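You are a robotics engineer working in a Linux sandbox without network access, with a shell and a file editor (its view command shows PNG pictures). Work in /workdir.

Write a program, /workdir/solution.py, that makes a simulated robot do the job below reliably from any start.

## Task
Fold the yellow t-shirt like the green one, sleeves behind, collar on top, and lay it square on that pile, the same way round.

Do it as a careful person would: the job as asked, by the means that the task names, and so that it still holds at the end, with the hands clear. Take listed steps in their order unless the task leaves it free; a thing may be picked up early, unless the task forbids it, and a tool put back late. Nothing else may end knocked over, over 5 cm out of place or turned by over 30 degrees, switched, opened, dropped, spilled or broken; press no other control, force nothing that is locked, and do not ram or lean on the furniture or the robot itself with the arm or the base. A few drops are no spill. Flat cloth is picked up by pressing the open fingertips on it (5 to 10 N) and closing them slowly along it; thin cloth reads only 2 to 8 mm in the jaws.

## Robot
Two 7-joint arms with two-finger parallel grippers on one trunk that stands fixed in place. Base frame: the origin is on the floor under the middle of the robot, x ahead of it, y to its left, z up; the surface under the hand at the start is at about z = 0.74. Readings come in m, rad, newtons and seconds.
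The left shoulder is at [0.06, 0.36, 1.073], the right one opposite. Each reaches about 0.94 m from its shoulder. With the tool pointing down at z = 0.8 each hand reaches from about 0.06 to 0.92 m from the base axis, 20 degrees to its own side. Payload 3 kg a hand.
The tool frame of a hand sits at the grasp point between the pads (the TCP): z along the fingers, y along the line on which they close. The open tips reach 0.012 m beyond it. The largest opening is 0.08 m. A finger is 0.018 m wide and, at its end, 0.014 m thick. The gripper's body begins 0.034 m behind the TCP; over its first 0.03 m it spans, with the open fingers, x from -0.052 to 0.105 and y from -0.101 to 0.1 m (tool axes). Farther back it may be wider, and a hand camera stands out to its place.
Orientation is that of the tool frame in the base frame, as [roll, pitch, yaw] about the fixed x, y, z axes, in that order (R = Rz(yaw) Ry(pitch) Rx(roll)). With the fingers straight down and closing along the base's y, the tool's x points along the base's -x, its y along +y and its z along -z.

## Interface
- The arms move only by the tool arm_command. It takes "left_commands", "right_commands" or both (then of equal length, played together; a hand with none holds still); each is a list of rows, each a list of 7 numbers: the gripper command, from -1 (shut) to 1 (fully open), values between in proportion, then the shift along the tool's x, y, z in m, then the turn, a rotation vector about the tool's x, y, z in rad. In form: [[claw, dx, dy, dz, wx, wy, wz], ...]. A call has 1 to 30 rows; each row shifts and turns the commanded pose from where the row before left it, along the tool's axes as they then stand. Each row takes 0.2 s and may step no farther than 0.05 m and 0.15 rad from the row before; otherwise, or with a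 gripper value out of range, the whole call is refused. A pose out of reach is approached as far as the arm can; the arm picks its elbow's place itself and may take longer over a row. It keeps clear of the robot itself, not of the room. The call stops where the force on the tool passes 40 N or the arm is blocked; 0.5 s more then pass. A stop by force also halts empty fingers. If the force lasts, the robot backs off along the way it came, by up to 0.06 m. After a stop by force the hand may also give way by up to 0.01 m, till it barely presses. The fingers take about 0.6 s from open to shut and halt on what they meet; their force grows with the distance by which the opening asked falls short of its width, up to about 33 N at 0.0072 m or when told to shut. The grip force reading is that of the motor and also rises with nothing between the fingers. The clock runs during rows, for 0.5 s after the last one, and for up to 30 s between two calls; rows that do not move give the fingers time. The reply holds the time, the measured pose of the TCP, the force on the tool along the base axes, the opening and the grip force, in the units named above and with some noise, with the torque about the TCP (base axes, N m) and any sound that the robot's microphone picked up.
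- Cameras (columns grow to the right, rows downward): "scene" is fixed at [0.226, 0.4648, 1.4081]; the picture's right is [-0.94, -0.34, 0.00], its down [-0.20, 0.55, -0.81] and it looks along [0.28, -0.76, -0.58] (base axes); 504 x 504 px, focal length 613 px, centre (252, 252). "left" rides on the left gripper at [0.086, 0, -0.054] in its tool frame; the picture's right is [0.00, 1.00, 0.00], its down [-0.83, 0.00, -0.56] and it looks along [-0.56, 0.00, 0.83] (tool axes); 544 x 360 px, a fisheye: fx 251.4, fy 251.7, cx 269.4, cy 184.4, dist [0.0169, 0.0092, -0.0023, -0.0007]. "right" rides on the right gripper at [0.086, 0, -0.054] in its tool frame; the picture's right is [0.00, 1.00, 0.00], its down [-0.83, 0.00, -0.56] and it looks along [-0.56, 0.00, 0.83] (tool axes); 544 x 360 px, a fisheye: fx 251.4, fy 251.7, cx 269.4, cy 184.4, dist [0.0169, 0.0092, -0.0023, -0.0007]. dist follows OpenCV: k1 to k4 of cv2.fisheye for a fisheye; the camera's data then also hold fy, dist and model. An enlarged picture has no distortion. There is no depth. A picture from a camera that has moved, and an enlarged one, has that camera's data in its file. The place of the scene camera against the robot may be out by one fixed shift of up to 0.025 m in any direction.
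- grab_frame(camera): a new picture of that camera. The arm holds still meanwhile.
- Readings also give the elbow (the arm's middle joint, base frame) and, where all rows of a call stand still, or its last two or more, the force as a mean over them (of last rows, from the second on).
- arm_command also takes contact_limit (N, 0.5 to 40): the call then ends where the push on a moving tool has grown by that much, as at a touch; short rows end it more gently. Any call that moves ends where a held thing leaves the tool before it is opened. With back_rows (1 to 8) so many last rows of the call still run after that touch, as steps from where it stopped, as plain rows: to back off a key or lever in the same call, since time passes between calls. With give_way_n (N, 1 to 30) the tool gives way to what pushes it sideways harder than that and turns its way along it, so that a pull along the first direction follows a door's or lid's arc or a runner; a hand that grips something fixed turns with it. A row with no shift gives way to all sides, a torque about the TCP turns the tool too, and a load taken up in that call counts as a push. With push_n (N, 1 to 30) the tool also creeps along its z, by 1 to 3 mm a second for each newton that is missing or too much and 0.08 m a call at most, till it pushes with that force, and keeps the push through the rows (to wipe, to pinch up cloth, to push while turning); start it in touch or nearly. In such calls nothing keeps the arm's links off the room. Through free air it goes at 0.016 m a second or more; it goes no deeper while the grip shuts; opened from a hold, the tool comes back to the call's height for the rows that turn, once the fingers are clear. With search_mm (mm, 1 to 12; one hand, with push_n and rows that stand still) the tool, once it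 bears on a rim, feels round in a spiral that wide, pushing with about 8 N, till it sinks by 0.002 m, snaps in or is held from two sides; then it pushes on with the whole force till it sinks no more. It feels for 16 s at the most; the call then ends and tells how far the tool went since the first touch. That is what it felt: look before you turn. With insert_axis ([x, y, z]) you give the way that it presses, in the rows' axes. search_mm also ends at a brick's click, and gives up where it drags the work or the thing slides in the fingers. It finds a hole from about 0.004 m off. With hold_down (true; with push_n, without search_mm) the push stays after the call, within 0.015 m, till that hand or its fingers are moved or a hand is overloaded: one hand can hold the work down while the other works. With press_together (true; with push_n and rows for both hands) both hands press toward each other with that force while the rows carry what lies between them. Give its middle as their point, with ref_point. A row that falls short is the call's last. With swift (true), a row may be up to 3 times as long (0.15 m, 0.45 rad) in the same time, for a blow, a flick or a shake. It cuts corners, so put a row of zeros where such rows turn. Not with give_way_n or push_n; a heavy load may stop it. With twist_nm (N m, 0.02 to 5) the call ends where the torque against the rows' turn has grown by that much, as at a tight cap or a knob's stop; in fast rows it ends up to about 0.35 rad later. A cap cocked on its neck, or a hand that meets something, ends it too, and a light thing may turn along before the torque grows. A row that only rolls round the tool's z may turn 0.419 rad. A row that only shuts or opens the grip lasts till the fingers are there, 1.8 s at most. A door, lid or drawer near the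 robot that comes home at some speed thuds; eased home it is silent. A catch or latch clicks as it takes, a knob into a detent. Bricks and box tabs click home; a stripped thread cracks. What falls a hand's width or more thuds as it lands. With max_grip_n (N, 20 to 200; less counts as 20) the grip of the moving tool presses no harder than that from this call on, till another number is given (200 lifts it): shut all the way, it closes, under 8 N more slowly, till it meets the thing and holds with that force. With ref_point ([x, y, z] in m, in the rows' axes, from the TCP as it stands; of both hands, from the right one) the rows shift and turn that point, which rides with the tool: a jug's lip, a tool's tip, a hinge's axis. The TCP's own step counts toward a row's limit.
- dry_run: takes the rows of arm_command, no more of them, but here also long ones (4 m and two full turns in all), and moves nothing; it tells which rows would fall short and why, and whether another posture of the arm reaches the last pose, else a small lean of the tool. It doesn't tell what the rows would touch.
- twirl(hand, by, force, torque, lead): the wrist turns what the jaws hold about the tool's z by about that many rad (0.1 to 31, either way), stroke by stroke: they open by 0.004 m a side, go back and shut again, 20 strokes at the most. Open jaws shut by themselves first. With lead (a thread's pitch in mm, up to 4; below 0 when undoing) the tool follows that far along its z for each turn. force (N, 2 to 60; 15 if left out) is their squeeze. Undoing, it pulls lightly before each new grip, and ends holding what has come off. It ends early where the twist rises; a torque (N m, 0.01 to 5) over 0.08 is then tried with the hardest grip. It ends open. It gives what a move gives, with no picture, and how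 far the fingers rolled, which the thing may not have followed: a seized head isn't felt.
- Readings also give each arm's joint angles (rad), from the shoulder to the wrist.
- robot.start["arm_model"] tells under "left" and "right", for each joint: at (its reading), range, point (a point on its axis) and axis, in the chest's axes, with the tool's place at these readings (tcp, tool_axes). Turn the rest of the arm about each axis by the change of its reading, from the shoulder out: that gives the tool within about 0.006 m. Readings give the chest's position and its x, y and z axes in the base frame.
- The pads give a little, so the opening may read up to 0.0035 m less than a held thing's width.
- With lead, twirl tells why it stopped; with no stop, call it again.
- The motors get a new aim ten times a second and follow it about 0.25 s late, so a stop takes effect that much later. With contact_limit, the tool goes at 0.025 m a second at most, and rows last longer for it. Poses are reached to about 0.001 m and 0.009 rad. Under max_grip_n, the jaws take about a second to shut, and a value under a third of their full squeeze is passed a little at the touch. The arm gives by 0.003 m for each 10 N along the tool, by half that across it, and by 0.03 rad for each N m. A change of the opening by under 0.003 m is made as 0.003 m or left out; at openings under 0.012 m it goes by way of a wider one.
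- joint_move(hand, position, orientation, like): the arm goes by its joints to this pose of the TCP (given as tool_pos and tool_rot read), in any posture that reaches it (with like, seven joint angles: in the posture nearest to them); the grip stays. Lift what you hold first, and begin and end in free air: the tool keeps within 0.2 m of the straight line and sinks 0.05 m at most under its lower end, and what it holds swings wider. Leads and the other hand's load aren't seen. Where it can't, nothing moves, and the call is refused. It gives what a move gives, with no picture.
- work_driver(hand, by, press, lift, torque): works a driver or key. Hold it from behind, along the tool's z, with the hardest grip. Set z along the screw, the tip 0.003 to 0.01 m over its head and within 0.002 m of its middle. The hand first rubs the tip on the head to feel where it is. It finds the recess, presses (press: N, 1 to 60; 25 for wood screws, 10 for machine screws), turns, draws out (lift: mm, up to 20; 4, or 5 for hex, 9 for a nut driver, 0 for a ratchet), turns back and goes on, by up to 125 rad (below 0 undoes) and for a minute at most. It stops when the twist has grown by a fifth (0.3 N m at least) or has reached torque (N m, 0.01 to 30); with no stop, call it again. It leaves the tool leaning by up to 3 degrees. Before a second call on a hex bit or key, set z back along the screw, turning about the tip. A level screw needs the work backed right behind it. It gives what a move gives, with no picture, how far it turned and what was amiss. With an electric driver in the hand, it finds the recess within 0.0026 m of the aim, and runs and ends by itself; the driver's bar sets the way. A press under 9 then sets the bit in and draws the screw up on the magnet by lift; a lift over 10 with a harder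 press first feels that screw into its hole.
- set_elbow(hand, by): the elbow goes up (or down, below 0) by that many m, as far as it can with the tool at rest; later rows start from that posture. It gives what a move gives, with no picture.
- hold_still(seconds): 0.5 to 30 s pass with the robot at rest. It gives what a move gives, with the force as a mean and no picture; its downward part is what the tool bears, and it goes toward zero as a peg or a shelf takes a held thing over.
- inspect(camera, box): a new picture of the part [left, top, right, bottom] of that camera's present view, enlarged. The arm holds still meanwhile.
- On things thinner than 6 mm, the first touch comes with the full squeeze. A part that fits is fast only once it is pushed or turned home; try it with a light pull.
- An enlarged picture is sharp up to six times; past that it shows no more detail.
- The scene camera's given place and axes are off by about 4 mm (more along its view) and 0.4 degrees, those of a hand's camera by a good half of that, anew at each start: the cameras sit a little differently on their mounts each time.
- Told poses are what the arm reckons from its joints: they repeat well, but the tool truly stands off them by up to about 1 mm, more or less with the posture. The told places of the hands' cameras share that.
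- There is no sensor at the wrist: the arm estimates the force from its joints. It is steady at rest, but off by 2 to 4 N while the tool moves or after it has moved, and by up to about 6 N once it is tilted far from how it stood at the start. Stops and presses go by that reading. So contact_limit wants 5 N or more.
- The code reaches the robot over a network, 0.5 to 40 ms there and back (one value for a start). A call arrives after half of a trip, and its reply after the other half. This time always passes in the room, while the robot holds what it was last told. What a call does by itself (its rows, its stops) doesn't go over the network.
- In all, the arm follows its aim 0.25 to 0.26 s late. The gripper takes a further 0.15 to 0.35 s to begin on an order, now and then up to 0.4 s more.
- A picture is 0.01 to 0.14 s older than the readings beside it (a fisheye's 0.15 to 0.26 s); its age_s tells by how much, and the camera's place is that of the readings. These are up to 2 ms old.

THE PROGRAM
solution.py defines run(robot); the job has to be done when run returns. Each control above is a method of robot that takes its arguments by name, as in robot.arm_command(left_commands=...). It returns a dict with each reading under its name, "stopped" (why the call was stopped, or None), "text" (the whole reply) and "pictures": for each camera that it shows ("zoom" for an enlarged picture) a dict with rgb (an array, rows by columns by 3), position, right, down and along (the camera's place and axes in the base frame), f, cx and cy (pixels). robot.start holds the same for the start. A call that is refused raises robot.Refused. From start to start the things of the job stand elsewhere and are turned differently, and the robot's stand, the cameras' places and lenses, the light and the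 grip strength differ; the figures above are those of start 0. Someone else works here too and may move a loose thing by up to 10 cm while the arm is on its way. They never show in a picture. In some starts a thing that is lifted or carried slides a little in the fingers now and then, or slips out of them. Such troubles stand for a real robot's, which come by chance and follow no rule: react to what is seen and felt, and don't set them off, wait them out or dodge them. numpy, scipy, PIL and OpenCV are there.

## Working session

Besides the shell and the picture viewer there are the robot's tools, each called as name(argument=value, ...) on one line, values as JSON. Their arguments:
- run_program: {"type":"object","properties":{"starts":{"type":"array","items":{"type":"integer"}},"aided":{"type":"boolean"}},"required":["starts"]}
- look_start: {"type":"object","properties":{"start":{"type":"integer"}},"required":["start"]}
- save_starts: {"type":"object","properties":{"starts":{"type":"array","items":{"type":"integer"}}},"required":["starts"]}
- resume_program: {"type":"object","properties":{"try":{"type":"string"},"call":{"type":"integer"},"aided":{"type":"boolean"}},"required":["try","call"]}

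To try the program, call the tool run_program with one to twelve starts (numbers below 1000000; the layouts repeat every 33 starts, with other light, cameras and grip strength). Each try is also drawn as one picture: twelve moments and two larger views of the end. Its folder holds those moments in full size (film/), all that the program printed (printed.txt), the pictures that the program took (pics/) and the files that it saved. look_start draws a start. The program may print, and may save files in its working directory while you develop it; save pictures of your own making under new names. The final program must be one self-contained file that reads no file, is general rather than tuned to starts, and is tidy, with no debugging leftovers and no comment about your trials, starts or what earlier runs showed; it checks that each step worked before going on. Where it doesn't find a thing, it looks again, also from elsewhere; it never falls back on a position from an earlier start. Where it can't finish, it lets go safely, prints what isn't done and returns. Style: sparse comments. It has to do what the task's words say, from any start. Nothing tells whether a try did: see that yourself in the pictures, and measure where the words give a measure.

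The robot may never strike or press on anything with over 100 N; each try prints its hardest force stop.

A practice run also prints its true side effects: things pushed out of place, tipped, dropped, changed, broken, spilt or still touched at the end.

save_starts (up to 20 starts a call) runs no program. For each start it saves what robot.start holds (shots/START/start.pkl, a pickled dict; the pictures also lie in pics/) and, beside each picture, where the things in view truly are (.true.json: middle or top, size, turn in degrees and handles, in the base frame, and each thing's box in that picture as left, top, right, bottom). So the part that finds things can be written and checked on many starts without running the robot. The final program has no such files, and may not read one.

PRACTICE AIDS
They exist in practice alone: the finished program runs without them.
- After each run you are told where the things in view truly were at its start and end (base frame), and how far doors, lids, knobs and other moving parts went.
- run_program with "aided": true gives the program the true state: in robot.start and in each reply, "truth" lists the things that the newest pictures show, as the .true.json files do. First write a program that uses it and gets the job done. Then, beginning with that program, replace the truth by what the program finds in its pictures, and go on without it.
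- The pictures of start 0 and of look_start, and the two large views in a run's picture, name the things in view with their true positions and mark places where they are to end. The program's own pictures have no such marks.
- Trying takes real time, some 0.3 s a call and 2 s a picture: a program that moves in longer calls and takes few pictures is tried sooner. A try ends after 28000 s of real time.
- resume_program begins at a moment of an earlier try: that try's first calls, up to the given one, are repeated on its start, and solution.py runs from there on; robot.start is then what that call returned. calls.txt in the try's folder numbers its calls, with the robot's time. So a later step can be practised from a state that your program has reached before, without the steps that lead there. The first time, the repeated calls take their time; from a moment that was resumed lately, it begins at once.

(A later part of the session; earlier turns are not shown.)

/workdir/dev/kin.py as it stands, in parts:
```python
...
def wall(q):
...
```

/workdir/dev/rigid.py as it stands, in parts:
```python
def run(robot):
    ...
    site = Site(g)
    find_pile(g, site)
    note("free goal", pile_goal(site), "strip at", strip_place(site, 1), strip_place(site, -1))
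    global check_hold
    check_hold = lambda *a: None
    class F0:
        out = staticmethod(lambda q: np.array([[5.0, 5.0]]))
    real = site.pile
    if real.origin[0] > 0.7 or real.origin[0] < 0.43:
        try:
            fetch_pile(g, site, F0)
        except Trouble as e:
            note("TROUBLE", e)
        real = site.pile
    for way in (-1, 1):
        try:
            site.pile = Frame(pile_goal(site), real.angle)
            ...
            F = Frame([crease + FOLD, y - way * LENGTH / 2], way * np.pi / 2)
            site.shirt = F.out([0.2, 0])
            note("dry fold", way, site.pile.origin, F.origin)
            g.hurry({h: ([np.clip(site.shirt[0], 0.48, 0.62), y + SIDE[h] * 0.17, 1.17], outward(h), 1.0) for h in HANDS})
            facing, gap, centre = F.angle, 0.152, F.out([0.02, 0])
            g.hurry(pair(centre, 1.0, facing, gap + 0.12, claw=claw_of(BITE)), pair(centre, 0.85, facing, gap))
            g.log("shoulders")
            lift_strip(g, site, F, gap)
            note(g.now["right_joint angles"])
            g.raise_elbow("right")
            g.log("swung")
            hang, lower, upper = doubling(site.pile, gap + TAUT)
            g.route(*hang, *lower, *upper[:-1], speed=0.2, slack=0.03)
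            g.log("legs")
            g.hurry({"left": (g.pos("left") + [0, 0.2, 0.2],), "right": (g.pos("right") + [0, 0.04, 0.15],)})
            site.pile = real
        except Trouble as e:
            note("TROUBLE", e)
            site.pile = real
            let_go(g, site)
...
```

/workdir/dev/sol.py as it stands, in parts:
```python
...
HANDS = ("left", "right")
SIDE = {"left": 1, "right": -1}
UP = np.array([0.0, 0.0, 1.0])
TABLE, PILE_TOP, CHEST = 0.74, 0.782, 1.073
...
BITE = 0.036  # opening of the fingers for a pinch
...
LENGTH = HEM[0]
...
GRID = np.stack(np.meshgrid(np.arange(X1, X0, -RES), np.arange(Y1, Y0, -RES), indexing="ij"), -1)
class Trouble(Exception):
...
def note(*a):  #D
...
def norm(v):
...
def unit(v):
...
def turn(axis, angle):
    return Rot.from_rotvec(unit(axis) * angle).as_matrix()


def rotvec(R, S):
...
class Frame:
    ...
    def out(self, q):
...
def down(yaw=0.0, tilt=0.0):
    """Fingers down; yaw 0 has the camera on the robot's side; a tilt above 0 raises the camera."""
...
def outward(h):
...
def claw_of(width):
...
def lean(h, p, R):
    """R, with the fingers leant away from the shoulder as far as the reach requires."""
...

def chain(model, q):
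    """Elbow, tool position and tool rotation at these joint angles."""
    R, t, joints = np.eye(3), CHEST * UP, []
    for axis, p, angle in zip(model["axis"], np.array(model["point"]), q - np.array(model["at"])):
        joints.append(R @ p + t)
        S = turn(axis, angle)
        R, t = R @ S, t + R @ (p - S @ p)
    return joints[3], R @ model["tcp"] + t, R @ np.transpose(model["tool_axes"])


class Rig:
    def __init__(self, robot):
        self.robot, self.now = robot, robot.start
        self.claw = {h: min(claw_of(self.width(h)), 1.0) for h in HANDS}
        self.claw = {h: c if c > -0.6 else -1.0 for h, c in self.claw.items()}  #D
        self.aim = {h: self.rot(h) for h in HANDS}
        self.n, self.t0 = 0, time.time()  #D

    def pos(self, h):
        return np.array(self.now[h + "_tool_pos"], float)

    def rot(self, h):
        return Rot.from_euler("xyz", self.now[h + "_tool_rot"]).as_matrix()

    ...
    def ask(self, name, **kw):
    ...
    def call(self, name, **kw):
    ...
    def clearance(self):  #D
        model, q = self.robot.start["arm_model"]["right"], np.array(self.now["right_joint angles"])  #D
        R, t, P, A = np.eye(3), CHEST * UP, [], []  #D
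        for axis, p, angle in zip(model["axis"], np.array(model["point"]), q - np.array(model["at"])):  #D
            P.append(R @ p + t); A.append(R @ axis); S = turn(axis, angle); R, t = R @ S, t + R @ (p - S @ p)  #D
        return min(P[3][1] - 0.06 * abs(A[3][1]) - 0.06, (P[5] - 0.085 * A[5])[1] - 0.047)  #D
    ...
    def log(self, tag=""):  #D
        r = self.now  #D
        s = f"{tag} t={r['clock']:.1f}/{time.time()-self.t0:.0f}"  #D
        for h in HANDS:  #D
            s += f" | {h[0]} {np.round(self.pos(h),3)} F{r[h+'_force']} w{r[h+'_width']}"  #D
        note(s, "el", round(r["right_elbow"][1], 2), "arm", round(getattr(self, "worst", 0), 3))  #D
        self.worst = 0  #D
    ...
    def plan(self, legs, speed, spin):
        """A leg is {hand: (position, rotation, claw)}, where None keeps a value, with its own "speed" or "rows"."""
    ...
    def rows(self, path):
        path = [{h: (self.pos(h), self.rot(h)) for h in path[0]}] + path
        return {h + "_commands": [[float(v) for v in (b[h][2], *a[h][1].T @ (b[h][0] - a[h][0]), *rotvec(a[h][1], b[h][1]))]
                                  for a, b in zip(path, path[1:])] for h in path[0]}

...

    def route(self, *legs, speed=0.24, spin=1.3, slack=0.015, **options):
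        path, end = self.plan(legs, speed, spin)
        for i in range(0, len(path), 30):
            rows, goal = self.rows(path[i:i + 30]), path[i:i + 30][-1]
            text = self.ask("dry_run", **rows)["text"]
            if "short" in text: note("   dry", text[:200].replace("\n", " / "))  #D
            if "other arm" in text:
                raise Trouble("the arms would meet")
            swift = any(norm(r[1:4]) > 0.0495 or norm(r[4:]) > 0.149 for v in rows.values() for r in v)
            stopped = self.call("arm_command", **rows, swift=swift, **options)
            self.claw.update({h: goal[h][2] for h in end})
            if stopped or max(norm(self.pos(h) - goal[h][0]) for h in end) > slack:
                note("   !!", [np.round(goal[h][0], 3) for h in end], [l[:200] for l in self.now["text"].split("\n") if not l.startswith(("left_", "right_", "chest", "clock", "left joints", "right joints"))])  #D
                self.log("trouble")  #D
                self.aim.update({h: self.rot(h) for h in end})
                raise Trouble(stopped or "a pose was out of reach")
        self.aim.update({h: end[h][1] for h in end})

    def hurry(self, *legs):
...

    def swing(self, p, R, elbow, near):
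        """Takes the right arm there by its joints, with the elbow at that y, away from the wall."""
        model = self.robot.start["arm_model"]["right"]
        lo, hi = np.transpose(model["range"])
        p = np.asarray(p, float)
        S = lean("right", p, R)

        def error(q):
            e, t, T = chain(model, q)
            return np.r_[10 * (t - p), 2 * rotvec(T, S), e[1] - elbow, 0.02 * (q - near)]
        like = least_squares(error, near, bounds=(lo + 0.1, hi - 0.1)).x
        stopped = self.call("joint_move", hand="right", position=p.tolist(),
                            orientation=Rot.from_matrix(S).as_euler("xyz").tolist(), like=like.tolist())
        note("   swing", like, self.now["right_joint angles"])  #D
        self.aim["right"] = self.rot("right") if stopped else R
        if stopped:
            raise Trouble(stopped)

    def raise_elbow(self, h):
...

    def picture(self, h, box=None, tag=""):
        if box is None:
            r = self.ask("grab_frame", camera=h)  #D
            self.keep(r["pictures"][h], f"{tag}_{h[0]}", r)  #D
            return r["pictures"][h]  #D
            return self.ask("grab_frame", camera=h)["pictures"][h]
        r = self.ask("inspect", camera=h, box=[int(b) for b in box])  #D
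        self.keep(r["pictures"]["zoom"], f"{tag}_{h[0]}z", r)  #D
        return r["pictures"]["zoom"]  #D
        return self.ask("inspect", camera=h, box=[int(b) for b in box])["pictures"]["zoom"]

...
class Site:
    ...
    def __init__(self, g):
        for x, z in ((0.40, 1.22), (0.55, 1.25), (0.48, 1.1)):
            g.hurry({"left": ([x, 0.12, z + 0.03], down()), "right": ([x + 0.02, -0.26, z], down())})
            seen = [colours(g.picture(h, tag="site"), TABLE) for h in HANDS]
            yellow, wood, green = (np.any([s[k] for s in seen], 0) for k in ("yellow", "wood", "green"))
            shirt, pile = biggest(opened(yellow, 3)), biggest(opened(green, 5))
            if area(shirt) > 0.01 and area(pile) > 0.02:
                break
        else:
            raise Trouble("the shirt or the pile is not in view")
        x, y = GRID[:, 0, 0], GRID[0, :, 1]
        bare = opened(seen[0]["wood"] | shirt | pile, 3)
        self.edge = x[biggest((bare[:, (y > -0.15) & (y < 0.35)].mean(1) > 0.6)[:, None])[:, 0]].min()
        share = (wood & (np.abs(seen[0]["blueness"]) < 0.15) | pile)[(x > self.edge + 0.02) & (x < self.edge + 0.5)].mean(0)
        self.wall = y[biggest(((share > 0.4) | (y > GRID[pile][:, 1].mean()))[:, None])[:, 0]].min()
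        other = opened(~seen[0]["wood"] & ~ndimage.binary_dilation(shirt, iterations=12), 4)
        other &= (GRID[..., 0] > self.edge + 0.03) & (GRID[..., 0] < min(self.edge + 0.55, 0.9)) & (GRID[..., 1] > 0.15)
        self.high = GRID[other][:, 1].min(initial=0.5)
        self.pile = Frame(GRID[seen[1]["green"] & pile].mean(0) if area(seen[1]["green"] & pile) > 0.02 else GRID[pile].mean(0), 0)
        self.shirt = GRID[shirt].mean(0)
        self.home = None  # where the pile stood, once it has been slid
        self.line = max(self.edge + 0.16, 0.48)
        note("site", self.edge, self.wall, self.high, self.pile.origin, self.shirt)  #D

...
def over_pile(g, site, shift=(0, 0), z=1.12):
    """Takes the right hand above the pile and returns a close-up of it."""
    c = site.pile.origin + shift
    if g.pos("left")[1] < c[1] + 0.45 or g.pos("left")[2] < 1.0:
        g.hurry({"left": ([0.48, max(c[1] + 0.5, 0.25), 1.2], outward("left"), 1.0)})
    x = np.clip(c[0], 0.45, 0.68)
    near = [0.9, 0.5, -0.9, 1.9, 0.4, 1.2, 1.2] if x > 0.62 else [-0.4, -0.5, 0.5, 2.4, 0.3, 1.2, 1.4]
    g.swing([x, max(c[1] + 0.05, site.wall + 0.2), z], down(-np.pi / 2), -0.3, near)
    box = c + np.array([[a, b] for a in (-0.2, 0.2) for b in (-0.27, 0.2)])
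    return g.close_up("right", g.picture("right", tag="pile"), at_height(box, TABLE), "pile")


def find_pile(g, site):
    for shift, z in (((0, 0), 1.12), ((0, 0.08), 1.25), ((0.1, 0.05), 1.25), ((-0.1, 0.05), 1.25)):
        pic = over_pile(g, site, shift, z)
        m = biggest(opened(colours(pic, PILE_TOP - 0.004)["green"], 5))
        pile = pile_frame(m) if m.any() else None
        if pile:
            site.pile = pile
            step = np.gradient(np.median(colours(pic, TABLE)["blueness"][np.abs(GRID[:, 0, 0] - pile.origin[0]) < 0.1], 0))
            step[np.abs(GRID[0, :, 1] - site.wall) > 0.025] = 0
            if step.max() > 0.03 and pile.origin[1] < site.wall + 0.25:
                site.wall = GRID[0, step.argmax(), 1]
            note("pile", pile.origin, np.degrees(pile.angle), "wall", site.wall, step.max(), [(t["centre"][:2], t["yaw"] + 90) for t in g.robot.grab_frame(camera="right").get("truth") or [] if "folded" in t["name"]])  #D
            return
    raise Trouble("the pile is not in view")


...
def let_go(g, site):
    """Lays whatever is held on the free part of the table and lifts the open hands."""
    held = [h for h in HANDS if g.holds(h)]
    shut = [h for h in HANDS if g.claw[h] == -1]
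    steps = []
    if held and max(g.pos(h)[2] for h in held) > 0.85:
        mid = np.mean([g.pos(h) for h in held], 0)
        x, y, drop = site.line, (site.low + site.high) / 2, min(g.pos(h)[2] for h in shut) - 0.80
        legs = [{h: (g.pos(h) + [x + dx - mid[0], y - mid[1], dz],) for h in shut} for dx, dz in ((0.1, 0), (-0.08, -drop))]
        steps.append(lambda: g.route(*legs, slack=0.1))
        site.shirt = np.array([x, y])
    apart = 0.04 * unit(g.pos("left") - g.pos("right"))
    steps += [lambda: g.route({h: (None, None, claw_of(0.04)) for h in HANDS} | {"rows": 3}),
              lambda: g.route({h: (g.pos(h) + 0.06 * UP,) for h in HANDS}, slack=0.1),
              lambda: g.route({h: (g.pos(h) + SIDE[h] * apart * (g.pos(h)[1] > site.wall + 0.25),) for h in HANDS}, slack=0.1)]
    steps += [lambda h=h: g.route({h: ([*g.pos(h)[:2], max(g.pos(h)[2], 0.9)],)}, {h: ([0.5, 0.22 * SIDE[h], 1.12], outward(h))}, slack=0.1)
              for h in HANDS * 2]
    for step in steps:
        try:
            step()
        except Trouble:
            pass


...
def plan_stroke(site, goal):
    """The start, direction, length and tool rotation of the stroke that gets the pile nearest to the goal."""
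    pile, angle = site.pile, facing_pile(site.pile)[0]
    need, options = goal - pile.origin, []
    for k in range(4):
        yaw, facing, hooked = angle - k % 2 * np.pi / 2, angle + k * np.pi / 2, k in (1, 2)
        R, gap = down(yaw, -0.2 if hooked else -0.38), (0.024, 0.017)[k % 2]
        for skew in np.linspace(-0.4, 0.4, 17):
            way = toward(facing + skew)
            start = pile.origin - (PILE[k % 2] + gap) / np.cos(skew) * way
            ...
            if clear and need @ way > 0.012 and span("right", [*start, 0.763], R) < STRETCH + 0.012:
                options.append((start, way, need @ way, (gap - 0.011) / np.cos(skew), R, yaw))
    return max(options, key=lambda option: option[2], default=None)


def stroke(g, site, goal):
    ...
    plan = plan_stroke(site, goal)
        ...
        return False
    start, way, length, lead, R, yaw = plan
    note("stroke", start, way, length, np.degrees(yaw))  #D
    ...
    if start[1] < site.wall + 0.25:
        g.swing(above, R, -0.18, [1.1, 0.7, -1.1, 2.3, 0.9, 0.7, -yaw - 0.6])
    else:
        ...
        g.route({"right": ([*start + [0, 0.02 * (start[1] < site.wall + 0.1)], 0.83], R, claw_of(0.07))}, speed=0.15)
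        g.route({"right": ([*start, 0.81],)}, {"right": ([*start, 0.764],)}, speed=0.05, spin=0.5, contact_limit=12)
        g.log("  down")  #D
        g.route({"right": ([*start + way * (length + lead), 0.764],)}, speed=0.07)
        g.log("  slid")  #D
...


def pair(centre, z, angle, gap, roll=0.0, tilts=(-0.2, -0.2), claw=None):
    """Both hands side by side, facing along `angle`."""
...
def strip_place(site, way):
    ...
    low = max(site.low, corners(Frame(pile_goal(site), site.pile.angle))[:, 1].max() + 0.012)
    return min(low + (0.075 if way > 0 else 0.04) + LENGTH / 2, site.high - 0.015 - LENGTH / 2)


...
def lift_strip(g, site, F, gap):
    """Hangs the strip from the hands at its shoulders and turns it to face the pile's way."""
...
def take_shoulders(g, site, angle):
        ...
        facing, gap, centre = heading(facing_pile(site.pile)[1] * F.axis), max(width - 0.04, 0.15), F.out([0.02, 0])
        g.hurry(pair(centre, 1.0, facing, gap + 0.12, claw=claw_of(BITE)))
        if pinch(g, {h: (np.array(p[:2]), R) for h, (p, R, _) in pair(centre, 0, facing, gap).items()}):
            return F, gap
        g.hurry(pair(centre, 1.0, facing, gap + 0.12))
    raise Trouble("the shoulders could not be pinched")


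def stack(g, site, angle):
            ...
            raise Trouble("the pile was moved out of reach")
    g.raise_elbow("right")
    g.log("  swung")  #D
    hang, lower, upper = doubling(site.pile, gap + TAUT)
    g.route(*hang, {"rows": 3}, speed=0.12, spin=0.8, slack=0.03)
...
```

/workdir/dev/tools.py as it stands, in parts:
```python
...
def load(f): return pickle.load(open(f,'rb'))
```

```bash
cd /workdir && cat > dev/ikt.py <<'EOF'
import pickle,numpy as np,runpy,os
from scipy.spatial.transform import Rotation as Rot
os.chdir('/tmp'); M=runpy.run_path('/workdir/dev/sol.py'); globals().update({k:v for k,v in M.items() if not k.startswith('__')})
d=pickle.load(open('/workdir/shots/0/start.pkl','rb')); model=d['arm_model']['right']
print({k:v for k,v in model.items() if k not in('at','range','point','axis')})
lo,hi=np.transpose(model['range'])
def fk(q):
    R,t,P,A=np.eye(3),CHEST*UP,[],[]
    for axis,p,angle in zip(model["axis"],np.array(model["point"]),q-np.array(model["at"])):
        P.append(R@p+t);A.append(R@axis);S=turn(axis,angle);R,t=R@S,t+R@(p-S@p)
    return np.array(P),np.array(A),R@model["tcp"]+t,R@np.transpose(model["tool_axes"])
def follow(q,path,W=np.ones(7),k=0,rest=None,sub=4):
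    q=np.array(q,float)
    for row in path:
        p,R,_=row['right']
        for i in range(sub+2):
            P,A,t,T=fk(q)
            J=np.c_[np.cross(A,t-P),A].T
            e=np.r_[p-t,T@rotvec(T,R)]/max(sub-i,1)
            Jp=(W[:,None]*J.T)@np.linalg.inv(J@(W[:,None]*J.T)+1e-5*np.eye(6))
            q=q+Jp@e
            if k: q+=k/(sub+2)*(np.eye(7)-Jp@J)@(rest-q)
    return q
class G(Rig):
    def __init__(s,q):
        s.q=np.array(q); s.claw={h:1 for h in HANDS}; s.aim={'left':outward('left'),'right':down(-np.pi/2)}; s.lp=np.array([.48,.25,1.2]); s.lr=outward('left'); s.kw={}
    def pos(s,h): return s.lp if h=='left' else fk(s.q)[2]
    def rot(s,h): return s.lr if h=='left' else fk(s.q)[3]
    def route(s,*legs,speed=0.24,spin=1.3,**o):
        path,end=s.plan(legs,speed,spin); s.q=follow(s.q,path,**s.kw)
        s.lp,s.lr,_=path[-1]['left']; s.aim.update({h:end[h][1] for h in end})
    def possible(s,*a): s.np-=1; return s.np<0
    def log(s,t): s.el.append(round(fk(s.q)[0][3][1],2))
    def holds(s,h): return True
cases=[([-0.243,-0.525,0.478,2.405,0.25,1.218,1.662],-1,[0.416,-0.285],0.001,[0.547,0.292],0,[0.948,-0.192,-0.585,1.888,0.084,1.342,-1.222],[-.11,-.31,-.38]),
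([-0.229,-0.517,0.468,2.402,0.241,1.218,1.672],1,[0.416,-0.285],0.001,[0.523,-0.103],0,[0.003,-0.166,0.272,1.89,0.248,1.358,-1.346],[-.31,-.23,-.34]),
([-1.354,-0.161,1.344,1.977,0.173,1.204,1.494],-1,[0.589,-0.27],-0.19,[0.556,0.327],1,[-0.173,-0.103,0.469,1.826,0.237,1.323,-1.136],[-.13,-.3,-.33]),
([-1.292,-0.159,1.299,1.984,0.161,1.204,1.518],1,[0.589,-0.27],-0.19,[0.556,-0.068],0,[0]*7,[-.39,-.24,-.44]),
([1.012,0.262,-1.192,1.798,0.257,1.258,1.321],-1,[0.614,-0.33],0.622,[0.548,0.295],0,[2.424,-0.902,-1.477,1.26,-0.735,1.826,-1.48],[-.06,-.32,-.46]),
([-0.276,-0.545,0.433,2.429,0.232,1.222,1.592],-1,[0.421,-0.321],-0.178,[0.547,0.274],0,[0.873,-0.298,-0.541,1.991,0.026,1.306,-1.056],[-.12,-.32,-.41])]
def sim(c,**kw):
    q,way,pile,ang,o,np_,want,els=c
    g=G(q); g.kw=kw; g.np=np_; g.el=[]
    class S: pass
    site=S(); site.pile=Frame(pile,ang); F=Frame(o,way*np.pi/2); y=o[1]+way*LENGTH/2
    g.hurry({h: ([np.clip(o[0], 0.48, 0.62), y + SIDE[h] * 0.17, 1.17], outward(h), 1.0) for h in HANDS})
    facing, gap, centre = F.angle, 0.152, F.out([0.02, 0])
    g.hurry(pair(centre, 1.0, facing, gap + 0.12, claw=claw_of(BITE)), pair(centre, 0.85, facing, gap)); g.log('')
    lift_strip(g,site,F,gap)
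    return g
if __name__=='__main__':
  for kw in ({},dict(k=0.02,rest=(lo+hi)/2),dict(k=0.02,rest=np.array([0,0,0,2,0,1.1,0]))):
    print(kw)
    for c in cases:
        g=sim(c,**kw); print(np.round(g.q,2),g.el,'\n',np.round(c[6],2),c[7])
EOF
python3 dev/ikt.py | sed 's/np.float64//g'
```

```text
{'slides': [False, False, False, False, False, False, False], 'tcp': [0.6144, -0.3121, -0.0111], 'tool_axes': [[-1.0, -0.0004, -0.0004], [-0.0004, 1.0, -0.0002], [0.0004, -0.0002, -1.0]]}
{}
[ 0.43 -0.16 -0.12  1.89  0.18  1.35 -1.29] [(-0.13), (-0.31), (-0.36)] 
 [ 0.95 -0.19 -0.58  1.89  0.08  1.34 -1.22] [-0.11, -0.31, -0.38]
[ 0.04 -0.16  0.24  1.89  0.24  1.36 -1.34] [(-0.3), (-0.22), (-0.34)] 
 [ 0.   -0.17  0.27  1.89  0.25  1.36 -1.35] [-0.31, -0.23, -0.34]
[-0.22 -0.11  0.52  1.83  0.24  1.32 -1.14] [(-0.12), (-0.3), (-0.33)] 
 [-0.17 -0.1   0.47  1.83  0.24  1.32 -1.14] [-0.13, -0.3, -0.33]
[-1.33  0.45  1.9   1.82 -0.28  1.33 -0.76] [(-0.39), (-0.24), (-0.45)] 
 [0 0 0 0 0 0 0] [-0.39, -0.24, -0.44]
[ 2.43 -0.91 -1.47  1.26 -0.74  1.82 -1.48] [(-0.06), (-0.32), (-0.46)] 
 [ 2.42 -0.9  -1.48  1.26 -0.74  1.83 -1.48] [-0.06, -0.32, -0.46]
[ 0.44 -0.26 -0.17  1.99  0.14  1.31 -1.15] [(-0.14), (-0.31), (-0.37)] 
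 [ 0.87 -0.3  -0.54  1.99  0.03  1.31 -1.06] [-0.12, -0.32, -0.41]
{'k': 0.02, 'rest': array([ 0.      ,  0.      ,  0.      ,  1.570795,  0.      ,  1.27409 ,
       -0.7854  ])}
[ 0.46 -0.16 -0.14  1.89  0.17  1.35 -1.29] [(-0.13), (-0.31), (-0.36)] 
 [ 0.95 -0.19 -0.58  1.89  0.08  1.34 -1.22] [-0.11, -0.31, -0.38]
[ 0.05 -0.16  0.23  1.89  0.23  1.36 -1.34] [(-0.3), (-0.22), (-0.34)] 
 [ 0.   -0.17  0.27  1.89  0.25  1.36 -1.35] [-0.31, -0.23, -0.34]
[ 0.1  -0.1   0.21  1.83  0.2   1.32 -1.11] [(-0.12), (-0.3), (-0.34)] 
 [-0.17 -0.1   0.47  1.83  0.24  1.32 -1.14] [-0.13, -0.3, -0.33]
[-0.37 -0.12  0.65  1.82  0.26  1.33 -1.15] [(-0.38), (-0.24), (-0.32)] 
 [0 0 0 0 0 0 0] [-0.39, -0.24, -0.44]
[ 0.77  0.36 -0.74  1.29  0.41  1.69 -2.12] [(-0.08), (-0.31), (-0.28)] 
 [ 2.42 -0.9  -1.48  1.26 -0.74  1.83 -1.48] [-0.06, -0.32, -0.46]
[ 0.46 -0.26 -0.18  1.99  0.14  1.31 -1.14] [(-0.14), (-0.31), (-0.37)] 
 [ 0.87 -0.3  -0.54  1.99  0.03  1.31 -1.06] [-0.12, -0.32, -0.41]
{'k': 0.02, 'rest': array([0. , 0. , 0. , 2. , 0. , 1.1, 0. ])}
[ 0.46 -0.16 -0.15  1.89  0.17  1.35 -1.29] [(-0.13), (-0.31), (-0.36)] 
 [ 0.95 -0.19 -0.58  1.89  0.08  1.34 -1.22] [-0.11, -0.31, -0.38]
[ 0.01 -0.16  0.26  1.89  0.24  1.36 -1.34] [(-0.3), (-0.23), (-0.34)] 
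 [ 0.   -0.17  0.27  1.89  0.25  1.36 -1.35] [-0.31, -0.23, -0.34]
[ 0.09 -0.1   0.22  1.83  0.2   1.32 -1.11] [(-0.12), (-0.3), (-0.34)] 
 [-0.17 -0.1   0.47  1.83  0.24  1.32 -1.14] [-0.13, -0.3, -0.33]
[-0.42 -0.13  0.7   1.82  0.27  1.33 -1.16] [(-0.38), (-0.24), (-0.32)] 
 [0 0 0 0 0 0 0] [-0.39, -0.24, -0.44]
[ 0.75  0.35 -0.71  1.29  0.4   1.68 -2.11] [(-0.08), (-0.31), (-0.29)] 
 [ 2.42 -0.9  -1.48  1.26 -0.74  1.83 -1.48] [-0.06, -0.32, -0.46]
[ 0.47 -0.26 -0.19  1.99  0.14  1.31 -1.14] [(-0.14), (-0.31), (-0.37)] 
 [ 0.87 -0.3  -0.54  1.99  0.03  1.31 -1.06] [-0.12, -0.32, -0.41]
```

```bash
cd /workdir && cat > dev/ed.py <<'EOF'
class Ed:
    def __init__(s,f='/workdir/dev/sol.py'): s.f=f; s.s=open(f).read()
    def rep(s,a,b,cnt=1):
        assert s.s.count(a)>=1,a
        s.s=s.s.replace(a,b,cnt)
    def between(s,a,b,new):
        i=s.s.index(a); j=s.s.index(b,i); s.s=s.s[:i]+new+s.s[j:]
    def save(s): open(s.f,'w').write(s.s)
EOF
python3 - <<'EOF'
from dev.ed import Ed
e=Ed()
e.rep("    return Rot.from_rotvec(unit(axis) * angle).as_matrix()","    return cv2.Rodrigues(unit(axis) * angle)[0]")
e.between('def chain(model, q):','class Rig:','''class Arm:
    """The kinematics of the right arm, which works beside the wall."""

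    def __init__(self, model):
        self.model = model
        self.lo, self.hi = np.transpose(model["range"])

    def chain(self, q):
        """The points and axes of the joints, and the tool's position and rotation."""
        R, t, points, axes = np.eye(3), CHEST * UP, [], []
        for axis, p, angle in zip(self.model["axis"], np.array(self.model["point"]), q - np.array(self.model["at"])):
            points.append(R @ p + t)
            axes.append(R @ axis)
            S = turn(axis, angle)
            R, t = R @ S, t + R @ (p - S @ p)
        return np.array(points), np.array(axes), R @ self.model["tcp"] + t, R @ np.transpose(self.model["tool_axes"])

    def jacobian(self, q):
        points, axes, t, T = self.chain(q)
        return np.c_[np.cross(axes, t - points), axes].T, t, T

    def step(self, q, p, R):
        """The posture at this pose that the least motion of the joints leads to."""
        for share in (1 / 3, 1 / 2, 1):
            J, t, T = self.jacobian(q)
            q = q + share * J.T @ np.linalg.solve(J @ J.T + 1e-4 * np.eye(6), np.r_[p - t, T @ rotvec(T, R)])
        return q

    def sweep(self, q, poses):
        """The least y of elbow and wrist at each of these poses in turn."""
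        least = []
        for p, R, *_ in poses:
            q = self.step(q, p, R)
            points, axes, _, _ = self.chain(q)
            least.append(min(points[3, 1] - 0.06 * abs(axes[3, 1]) - 0.06, points[5, 1] - 0.085 * axes[5, 1] - 0.047))
        return np.array(least)

    def swivels(self, q, way):
        """Postures that keep the tool's pose, with the elbow farther and farther round."""
        pose, last = self.chain(q)[2:], way * np.eye(7)[0]
        for k in range(1, 25):
            free = np.linalg.svd(self.jacobian(q)[0])[2][-1]
            last = free * np.sign(free @ last)
            q = self.step(q + 0.14 * last, *pose)
            if (q < self.lo + 0.1).any() or (q > self.hi - 0.1).any():
                return
            if k % 3 == 0:
                yield q

    def solve(self, p, R, near, elbow=None):
        """The posture near `near` with the elbow at that y, or else with the first joint straight."""
        def error(q):
            points, _, t, T = self.chain(q)
            return np.r_[10 * (t - p), 2 * rotvec(T, R), q[0] if elbow is None else points[3, 1] - elbow, 0.02 * (q - near)]
        return least_squares(error, near, bounds=(self.lo + 0.1, self.hi - 0.1)).x


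''')
e.rep('''        self.robot, self.now = robot, robot.start
''','''        self.robot, self.now = robot, robot.start
        self.arm, self.wall = Arm(robot.start["arm_model"]["right"]), -1.0
''')
e.between('''    def route(self''','''            text = self.ask("dry_run", **rows)''','''    def spare_wall(self, path):
        """Turns the right elbow where this path would take it to the wall; returns how many rows may follow."""
        q, poses = np.array(self.now["right_joint angles"]), [row["right"] for row in path]
        room = self.arm.sweep(q, poses) - self.wall
        if room.min() > 0.03:
            return len(path)
        note("   room", room.min(), room.argmin(), len(path), q)  #D
        if self.pos("right")[2] < 0.85:
            n = next((i + 1 for i, pose in enumerate(poses) if pose[0][2] > 0.86), len(path))
            best = room[:n].min()
        else:
            n, best, steps = len(path), room.min(), []
            for way in (1, -1):
                postures = []
                for posture in self.arm.swivels(q, way):
                    postures.append(posture)
                    least = self.arm.sweep(posture, [(self.pos("right"), self.rot("right")), *poses]) - self.wall
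                    if least[0] < min(room[0], 0.03) - 0.01:
                        break
                    if min(least.min(), 0.05) - 0.004 * len(postures) > min(best, 0.05) - 0.004 * len(steps) + 0.003:
                        best, steps = least.min(), list(postures)
            p, R = self.pos("right"), self.rot("right")
            for posture in steps[::-2][::-1]:
                self.by_joints(p, R, posture)
            note("   swivel", len(steps), best, self.now["right_joint angles"])  #D
        if best < min(0.005, room[0] - 0.005):
            raise Trouble("the right arm would meet the wall")
        return n

    def route(self, *legs, speed=0.24, spin=1.3, slack=0.015, **options):
        path, end = self.plan(legs, speed, spin)
        while path:
            n = self.spare_wall(path[:30]) if "right" in end else 30
            rows, goal, path = self.rows(path[:n]), path[:n][-1], path[n:]
''')
e.between('    def swing(self','    def picture(','''    def by_joints(self, p, R, posture):
        stopped = self.call("joint_move", hand="right", position=p.tolist(),
                            orientation=Rot.from_matrix(R).as_euler("xyz").tolist(), like=posture.tolist())
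        if stopped:
            self.aim["right"] = self.rot("right")
            raise Trouble(stopped)

    def swing(self, p, R, near, elbow=None):
        """Takes the right arm there by its joints, to a posture that keeps off the wall."""
        p = np.asarray(p, float)
        S = lean("right", p, R)
        self.by_joints(p, S, self.arm.solve(p, S, near, elbow))
        self.aim["right"] = R
        note("   swing", self.now["right_joint angles"])  #D

    def tuck_right(self):
        self.swing([0.33, -0.30, 1.15], down(0.5), [0, -0.9, 0.2, 2.6, 0.2, 1.4, -0.5])

''')
e.between('    near = [0.9, 0.5, -0.9','    box = c +','''    g.swing([x, max(c[1] + 0.05, site.wall + 0.2), z], down(-1.5), [0, -0.2, 0.1, 2.1, 0.2, 1.2, 1.5])
''')
e.rep("g.swing(above, R, -0.18, [1.1, 0.7, -1.1, 2.3, 0.9, 0.7, -yaw - 0.6])","g.swing(above, R, [1.1, 0.7, -1.1, 2.3, 0.9, 0.7, -yaw - 0.6], -0.18)")
e.rep('''        self.wall = y[biggest''','''        self.wall = g.wall = y[biggest''')
e.rep('''                site.wall = GRID[0''','''                site.wall = g.wall = GRID[0''')
e.rep('''    g.raise_elbow("right")
    g.log("  swung")  #D
''','')
# strokes
e.rep("(gap - 0.011) / np.cos(skew), R, yaw))","(gap - 0.011) / np.cos(skew), R, yaw, TABLE + (0.024 if hooked else 0.0175)))")
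e.rep("start, way, length, lead, R, yaw = plan","start, way, length, lead, R, yaw, z = plan")
e.rep('{"right": ([*start, 0.764],)}, speed=0.05','{"right": ([*start, z],)}, speed=0.05')
e.rep('''(length + lead), 0.764],)}, speed=0.07)''','''(length + lead), z],)}, speed=0.05, contact_limit=20)''')
e.rep('''"""The start, direction, length and tool rotation of the stroke that gets the pile nearest to the goal."""''','''"""The stroke that gets the pile nearest to the goal: hooking it toward the robot's middle, or pushing it away."""''')
# approach to the shoulders
e.rep('''        g.hurry(pair(centre, 1.0, facing, gap + 0.12, claw=claw_of(BITE)))
''','''        g.hurry(pair(centre, 0.97, facing / 2, gap + 0.1, claw=claw_of(BITE)), pair(centre, 0.87, facing, gap + 0.02))
''')
e.rep('''        g.hurry(pair(centre, 1.0, facing, gap + 0.12))
''','''        g.hurry(pair(centre, 0.87, facing, gap + 0.02), pair(centre, 0.97, facing / 2, gap + 0.1))
''')
e.rep("    return min(low + (0.075 if way > 0 else 0.04) + LENGTH / 2, site.high - 0.015 - LENGTH / 2)",
      "    return min(max(low + 0.075, -0.09) if way > 0 else low + 0.04, site.high - 0.015 - LENGTH) + LENGTH / 2")
e.rep('''{h: ([0.5, 0.22 * SIDE[h], 1.12], outward(h))}, slack=0.1)
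              for h in HANDS * 2]''','''{h: ([0.5, 0.22 * SIDE[h], 1.12],)}, slack=0.1)
              for h in HANDS * 2] + [g.tuck_right]''')
e.save()
r=Ed('/workdir/dev/rigid.py')
r.rep('''g.hurry(pair(centre, 1.0, facing, gap + 0.12, claw=claw_of(BITE)), pair(centre, 0.85, facing, gap))''','''g.hurry(pair(centre, 0.97, facing / 2, gap + 0.1, claw=claw_of(BITE)), pair(centre, 0.87, facing, gap + 0.02), pair(centre, 0.84, facing, gap))''')
r.rep('''            note(g.now["right_joint angles"])
            g.raise_elbow("right")
            g.log("swung")
''','')
r.rep("real.origin[0] > 0.7 or real.origin[0] < 0.43","0.7 < real.origin[0] < 0.73 or 0.5 < real.origin[0] < 0.61")
r.save()
EOF
cat > dev/fake.py <<'EOF'
"""Kinematic stand-in: replays the pictures of a run in order. fake.py start run"""
import sys,pickle,numpy as np,runpy,os,glob,time
from scipy.spatial.transform import Rotation as Rot
M=runpy.run_path('/workdir/solution.py')
class Fake:
    class Refused(Exception): pass
    def __init__(s,start,pics):
        s.start=pickle.load(open(f'/workdir/shots/{start}/start.pkl','rb'))
        s.start['clock']=0.; s.st=dict(s.start); s.pics=pics; s.k=0; s.arm=M['Arm'](s.start['arm_model']['right'])
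    def _set(s,st,q):
        st['right_joint angles']=np.round(q,3).tolist(); st['right_elbow']=s.arm.chain(q)[0][3].tolist()
    def arm_command(s,swift=False,**kw):
        st=dict(s.st,stopped=None)
        for h in ('left','right'):
            rows=kw.get(h+'_commands')
            if not rows: continue
            assert 1<=len(rows)<=30
            p=np.array(st[h+'_tool_pos']);R=Rot.from_euler('xyz',st[h+'_tool_rot']).as_matrix(); q=np.array(st['right_joint angles'])
            for r in rows:
                k=3 if swift else 1
                assert abs(r[0])<=1 and np.linalg.norm(r[1:4])<=0.05*k and np.linalg.norm(r[4:])<=0.15*k,r
                p=p+R@r[1:4];R=R@Rot.from_rotvec(r[4:]).as_matrix()
                if h=='right': q=s.arm.step(q,p,R)
            if h=='right': s._set(st,q)
            st[h+'_tool_pos']=p.tolist();st[h+'_tool_rot']=Rot.from_matrix(R).as_euler('xyz').tolist();st[h+'_width']=max(0.004,(r[0]+1)*0.04)
        st['clock']+=0.5+0.2*max(len(kw.get(h+'_commands',[])) for h in ('left','right'))
        s.st=st; return st
    def joint_move(s,hand,position,orientation,like):
        st=dict(s.st,stopped=None); st['right_tool_pos']=position; st['right_tool_rot']=orientation; s._set(st,np.array(like)); st['clock']+=2; s.st=st; return st
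    def dry_run(s,**kw): return {'text':'ok'}
    def _pic(s,name,suffix):
        c=[f for f in s.pics[s.k:] if f.endswith(suffix+'.pkl')]
        if not c: c=[f for f in s.pics if f.endswith(suffix+'.pkl')][-1:]
        else: s.k=s.pics.index(c[0])+1
        return dict(s.st,pictures={name:pickle.load(open(c[0],'rb'))})
    def grab_frame(s,camera):
        if sys._getframe(1).f_code.co_name!='ask': return {}
        return s._pic(camera,'_'+camera[0])
    def inspect(s,camera,box): return s._pic('zoom','_'+camera[0]+'z')
    def hold_still(s,seconds): return s.st
if __name__=='__main__':
    os.makedirs('/tmp/f',exist_ok=True); os.chdir('/tmp/f'); os.system('rm -f /tmp/f/*')
    M['run'](Fake(int(sys.argv[1]),sorted(glob.glob(f'/workdir/runs/{sys.argv[2]}_start{sys.argv[1]}/v*.pkl'))))
    os.system("sed -e 's/ F\[[^]]*\]//g' -e 's/  */ /g' log.txt | grep -v -e '^ pile' -e possible | cut -c1-150")
EOF
cat dev/sol.py dev/rigid.py > solution.py; time python3 dev/fake.py 1 021 2>&1 | tail -40;  python3 dev/fake.py 14 021 2>&1 | tail -50
```

```text
/workdir/dev/fake.py:44: SyntaxWarning: invalid escape sequence '\['
  os.system("sed -e 's/ F\[[^]]*\]//g' -e 's/  */ /g' log.txt | grep -v -e '^ pile' -e possible | cut -c1-150")
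site 0.428 -0.628 0.372 [0.652, -0.454] [0.699, -0.16]
 swing [-0.0, 0.108, -0.077, 1.806, 0.009, 1.228, 1.42]
pile [0.644, -0.435] 35.66 wall -0.64 0.11500000208616257 []
free goal [0.614, -0.33] strip at 0.125 0.08
dry fold -1 [0.614, -0.33] [0.548, 0.295]
shoulders t=7.3/0 | l [0.624 0.275 0.84 ] w0.036 | r [0.472 0.275 0.84 ] w0.036 el -0.11 arm -0.528
 hung 0 t=10.2/0 | l [0.633 0.055 1.2 ] w0.036 | r [0.463 0.055 1.2 ] w0.036 el -0.31 arm -0.407
 turned t=13.9/1 | l [ 0.565 -0.061 1.22 ] w0.036 | r [ 0.664 -0.199 1.22 ] w0.036 el -0.3 arm -0.423
legs t=18.6/1 | l [ 0.606 -0.232 0.876] w0.036 | r [ 0.705 -0.37 0.876] w0.036 el -0.29 arm -0.454
 swing [-0.0, 0.081, -0.045, 1.84, 0.004, 1.22, 1.454]
dry fold 1 [0.614, -0.33] [0.548, -0.09]
shoulders t=27.2/1 | l [ 0.472 -0.07 0.84 ] w0.036 | r [ 0.624 -0.07 0.84 ] w0.036 el -0.29 arm -0.513
 hung 0 t=30.1/1 | l [0.463 0.15 1.2 ] w0.036 | r [0.633 0.15 1.2 ] w0.036 el -0.22 arm -0.32
 turned t=33.2/1 | l [ 0.565 -0.061 1.22 ] w0.036 | r [ 0.664 -0.199 1.22 ] w0.036 el -0.34 arm -0.455
legs t=37.9/1 | l [ 0.606 -0.232 0.876] w0.036 | r [ 0.705 -0.37 0.876] w0.036 el -0.36 arm -0.478
 swing [-0.0, 0.081, -0.045, 1.84, 0.004, 1.22, 1.454]
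off 0.0
 swing [-0.0, -0.94, 0.157, 2.635, 0.127, 1.442, -0.424]
end t=44.5/1 | l [0.48 0.25 1.2 ] w0.08 | r [ 0.33 -0.3 1.15] w0.036 el -0.35 arm -0.513
 swing [1.379, 0.623, -1.34, 2.358, 0.601, 0.801, 1.479]
 down t=24.9/1 | l [0.48 0.25 1.2 ] w0.08 | r [ 0.549 -0.422 0.764] w0.07 el -0.19 arm -0.462
 slid t=26.6/1 | l [0.48 0.25 1.2 ] w0.08 | r [ 0.549 -0.371 0.764] w0.07 el -0.17 arm -0.409
 swing [0.0, -0.147, 0.282, 2.103, 0.044, 1.18, 1.762]
pile [0.548, -0.263] -13.476 wall -0.536 0.08900000154972076 []
goal [0.548, -0.263] strain 0
dry fold -1 [0.548, -0.263] [0.552, 0.337]
shoulders t=34.8/1 | l [0.628 0.317 0.84 ] w0.036 | r [0.476 0.317 0.84 ] w0.036 el -0.09 arm -0.455
 hung 0 t=37.7/1 | l [0.637 0.097 1.2 ] w0.036 | r [0.467 0.097 1.2 ] w0.036 el -0.28 arm -0.377
 turned t=40.6/1 | l [0.57 0.019 1.22 ] w0.036 | r [ 0.53 -0.146 1.22 ] w0.036 el -0.37 arm -0.488
 room 0.002 13 22 [0.672, -0.227, -0.27, 1.966, 0.105, 1.276, -0.955]
 swivel 1 0.032 [0.365, -0.217, 0.003, 1.964, 0.173, 1.285, -1.007]
legs t=47.5/2 | l [ 0.618 -0.193 0.876] w0.036 | r [ 0.578 -0.358 0.876] w0.036 el -0.34 arm -0.504
 swing [0.0, -0.153, 0.277, 2.11, 0.045, 1.179, 1.757]
dry fold 1 [0.548, -0.263] [0.552, -0.058]
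shoulders t=56.1/2 | l [ 0.476 -0.038 0.84 ] w0.036 | r [ 0.628 -0.038 0.84 ] w0.036 el -0.29 arm -0.477
 hung 0 t=59.0/2 | l [0.467 0.182 1.2 ] w0.036 | r [0.637 0.182 1.2 ] w0.036 el -0.22 arm -0.314
 turned t=62.3/2 | l [0.57 0.019 1.22 ] w0.036 | r [ 0.53 -0.146 1.22 ] w0.036 el -0.33 arm -0.451
 room 0.023 21 22 [0.021, -0.229, 0.31, 1.961, 0.248, 1.299, -1.063]
 swivel 4 0.065 [-1.096, -0.678, 1.078, 1.909, 0.784, 1.569, -1.448]
legs t=71.2/2 | l [ 0.618 -0.193 0.876] w0.036 | r [ 0.578 -0.358 0.876] w0.036 el -0.22 arm -0.469
 swing [0.0, -0.153, 0.277, 2.11, 0.045, 1.179, 1.757]
 swing [0.0, -0.173, 0.267, 1.926, 0.046, 1.382, 1.755]
stroke [0.423, -0.189] [0.86, -0.51] 0.188 -13.476
 down t=82.7/2 | l [0.48 0.25 1.2 ] w0.08 | r [ 0.423 -0.189 0.758] w0.07 el -0.39 arm -0.505
 room -0.025 20 21 [-0.385, 0.504, 0.688, 2.567, -1.96, 0.503, 2.338]
 swing [0.0, -0.173, 0.267, 1.926, 0.046, 1.382, 1.755]
back [0.573, -0.27] home [0.71, -0.359] [0.543, -0.259] [0.568, -0.265]
stroke [0.45, -0.188] [0.834, -0.552] 0.163 -13.476
 down t=91.1/2 | l [0.48 0.25 1.2 ] w0.08 | r [ 0.45 -0.188 0.758] w0.07 el -0.36 arm -0.478
 room 0.007 17 18 [-0.184, 0.478, 0.482, 2.49, -1.908, 0.4, 2.314]
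 slid t=95.2/2 | l [0.48 0.25 1.2 ] w0.08 | r [ 0.598 -0.286 0.758] w0.07 el -0.41 arm -0.529
 room 0.012 0 1 [-0.303, 0.633, 0.323, 2.176, -1.675, 0.249, 1.79]
 room 0.016 0 5 [-0.296, 0.599, 0.333, 2.216, -1.689, 0.254, 1.826]
 swing [0.0, 0.2, 0.092, 1.48, -0.018, 1.462, 1.592]
back [0.59, -0.276] home [0.71, -0.359] [0.543, -0.259] [0.585, -0.272]
stroke [0.467, -0.194] [0.834, -0.552] 0.146 -13.476
 down t=104.8/2 | l [0.48 0.25 1.2 ] w0.08 | r [ 0.467 -0.194 0.758] w0.07 el -0.35 arm -0.524
 room 0.028 15 16 [-0.066, 0.471, 0.341, 2.447, -1.888, 0.331, 2.298]
 slid t=108.5/3 | l [0.48 0.25 1.2 ] w0.08 | r [ 0.6 -0.282 0.758] w0.07 el -0.39 arm -0.508
 swing [0.0, 0.201, 0.099, 1.479, -0.02, 1.463, 1.599]
back [0.602, -0.282] home [0.71, -0.359] [0.543, -0.259] [0.596, -0.278]
stroke [0.481, -0.193] [0.805, -0.593] 0.133 -13.476
 down t=117.6/3 | l [0.48 0.25 1.2 ] w0.08 | r [ 0.481 -0.193 0.758] w0.07 el -0.34 arm -0.504
 slid t=121.1/3 | l [0.48 0.25 1.2 ] w0.08 | r [ 0.599 -0.28 0.758] w0.07 el -0.38 arm -0.498
 swing [0.0, 0.199, 0.09, 1.481, -0.018, 1.462, 1.59]
back [0.628, -0.292] home [0.71, -0.359] [0.543, -0.259] [0.623, -0.288]
off 0.105
 swing [-0.0, -0.94, 0.157, 2.635, 0.128, 1.442, -0.424]
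end t=127.3/3 | l [0.48 0.25 1.2 ] w0.08 | r [ 0.33 -0.3 1.15] w0.07 el -0.35 arm -0.494
real	0m1.271s
user	0m1.349s
sys	0m0.108s
```

```bash
cd /workdir && python3 - <<'EOF'
from dev.ed import Ed
e=Ed()
e.rep("if min(least.min(), 0.05) - 0.004 * len(postures) > min(best, 0.05) - 0.004 * len(steps) + 0.003:","if min(least.min(), 0.04) - 0.005 * len(postures) > min(best, 0.04) - 0.005 * len(steps):")
e.rep('''    try:
        g.route({"right": ([*start + [0, 0.02''','''    end = start + way * (length + lead)
    try:
        g.spare_wall(g.plan([{"right": ([*p, z],)} for p in (start, end)], 0.2, 1)[0])
        g.route({"right": ([*start + [0, 0.02''')
e.rep("[*start + way * (length + lead), z]","[*end, z]")
e.save()
EOF
sed -i "s/os.system(\"sed -e 's/os.system(r\"sed -e 's/" dev/fake.py; cat dev/sol.py dev/rigid.py > solution.py; python3 dev/fake.py 14 021 2>&1 | tail -28 | head -12
```

```text
 room -0.029 9 10 [-0.201, -0.183, 0.616, 2.855, -0.695, 0.173, 1.328]
 swivel 1 0.105 [-0.386, -0.227, 0.849, 2.878, -0.465, 0.138, 1.162]
 down t=82.7/2 | l [0.48 0.25 1.2 ] w0.08 | r [ 0.423 -0.189 0.758] w0.07 el -0.13 arm -0.478
 slid t=87.4/2 | l [0.48 0.25 1.2 ] w0.08 | r [ 0.597 -0.292 0.758] w0.07 el -0.28 arm -0.433
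 swing [0.0, 0.2, 0.093, 1.48, -0.018, 1.463, 1.593]
back [0.573, -0.27] home [0.71, -0.359] [0.543, -0.259] [0.568, -0.265]
stroke [0.45, -0.188] [0.834, -0.552] 0.163 -13.476
 room 0.016 8 9 [-0.122, -0.089, 0.483, 2.76, -0.852, 0.215, 1.415]
 swivel 1 0.06 [0.166, -0.078, 0.187, 2.752, -0.909, 0.235, 1.456]
 down t=98.5/3 | l [0.48 0.25 1.2 ] w0.08 | r [ 0.45 -0.188 0.758] w0.07 el -0.32 arm -0.472
 slid t=102.6/3 | l [0.48 0.25 1.2 ] w0.08 | r [ 0.598 -0.286 0.758] w0.07 el -0.36 arm -0.477
 swing [0.0, 0.2, 0.092, 1.48, -0.018, 1.462, 1.592]
```

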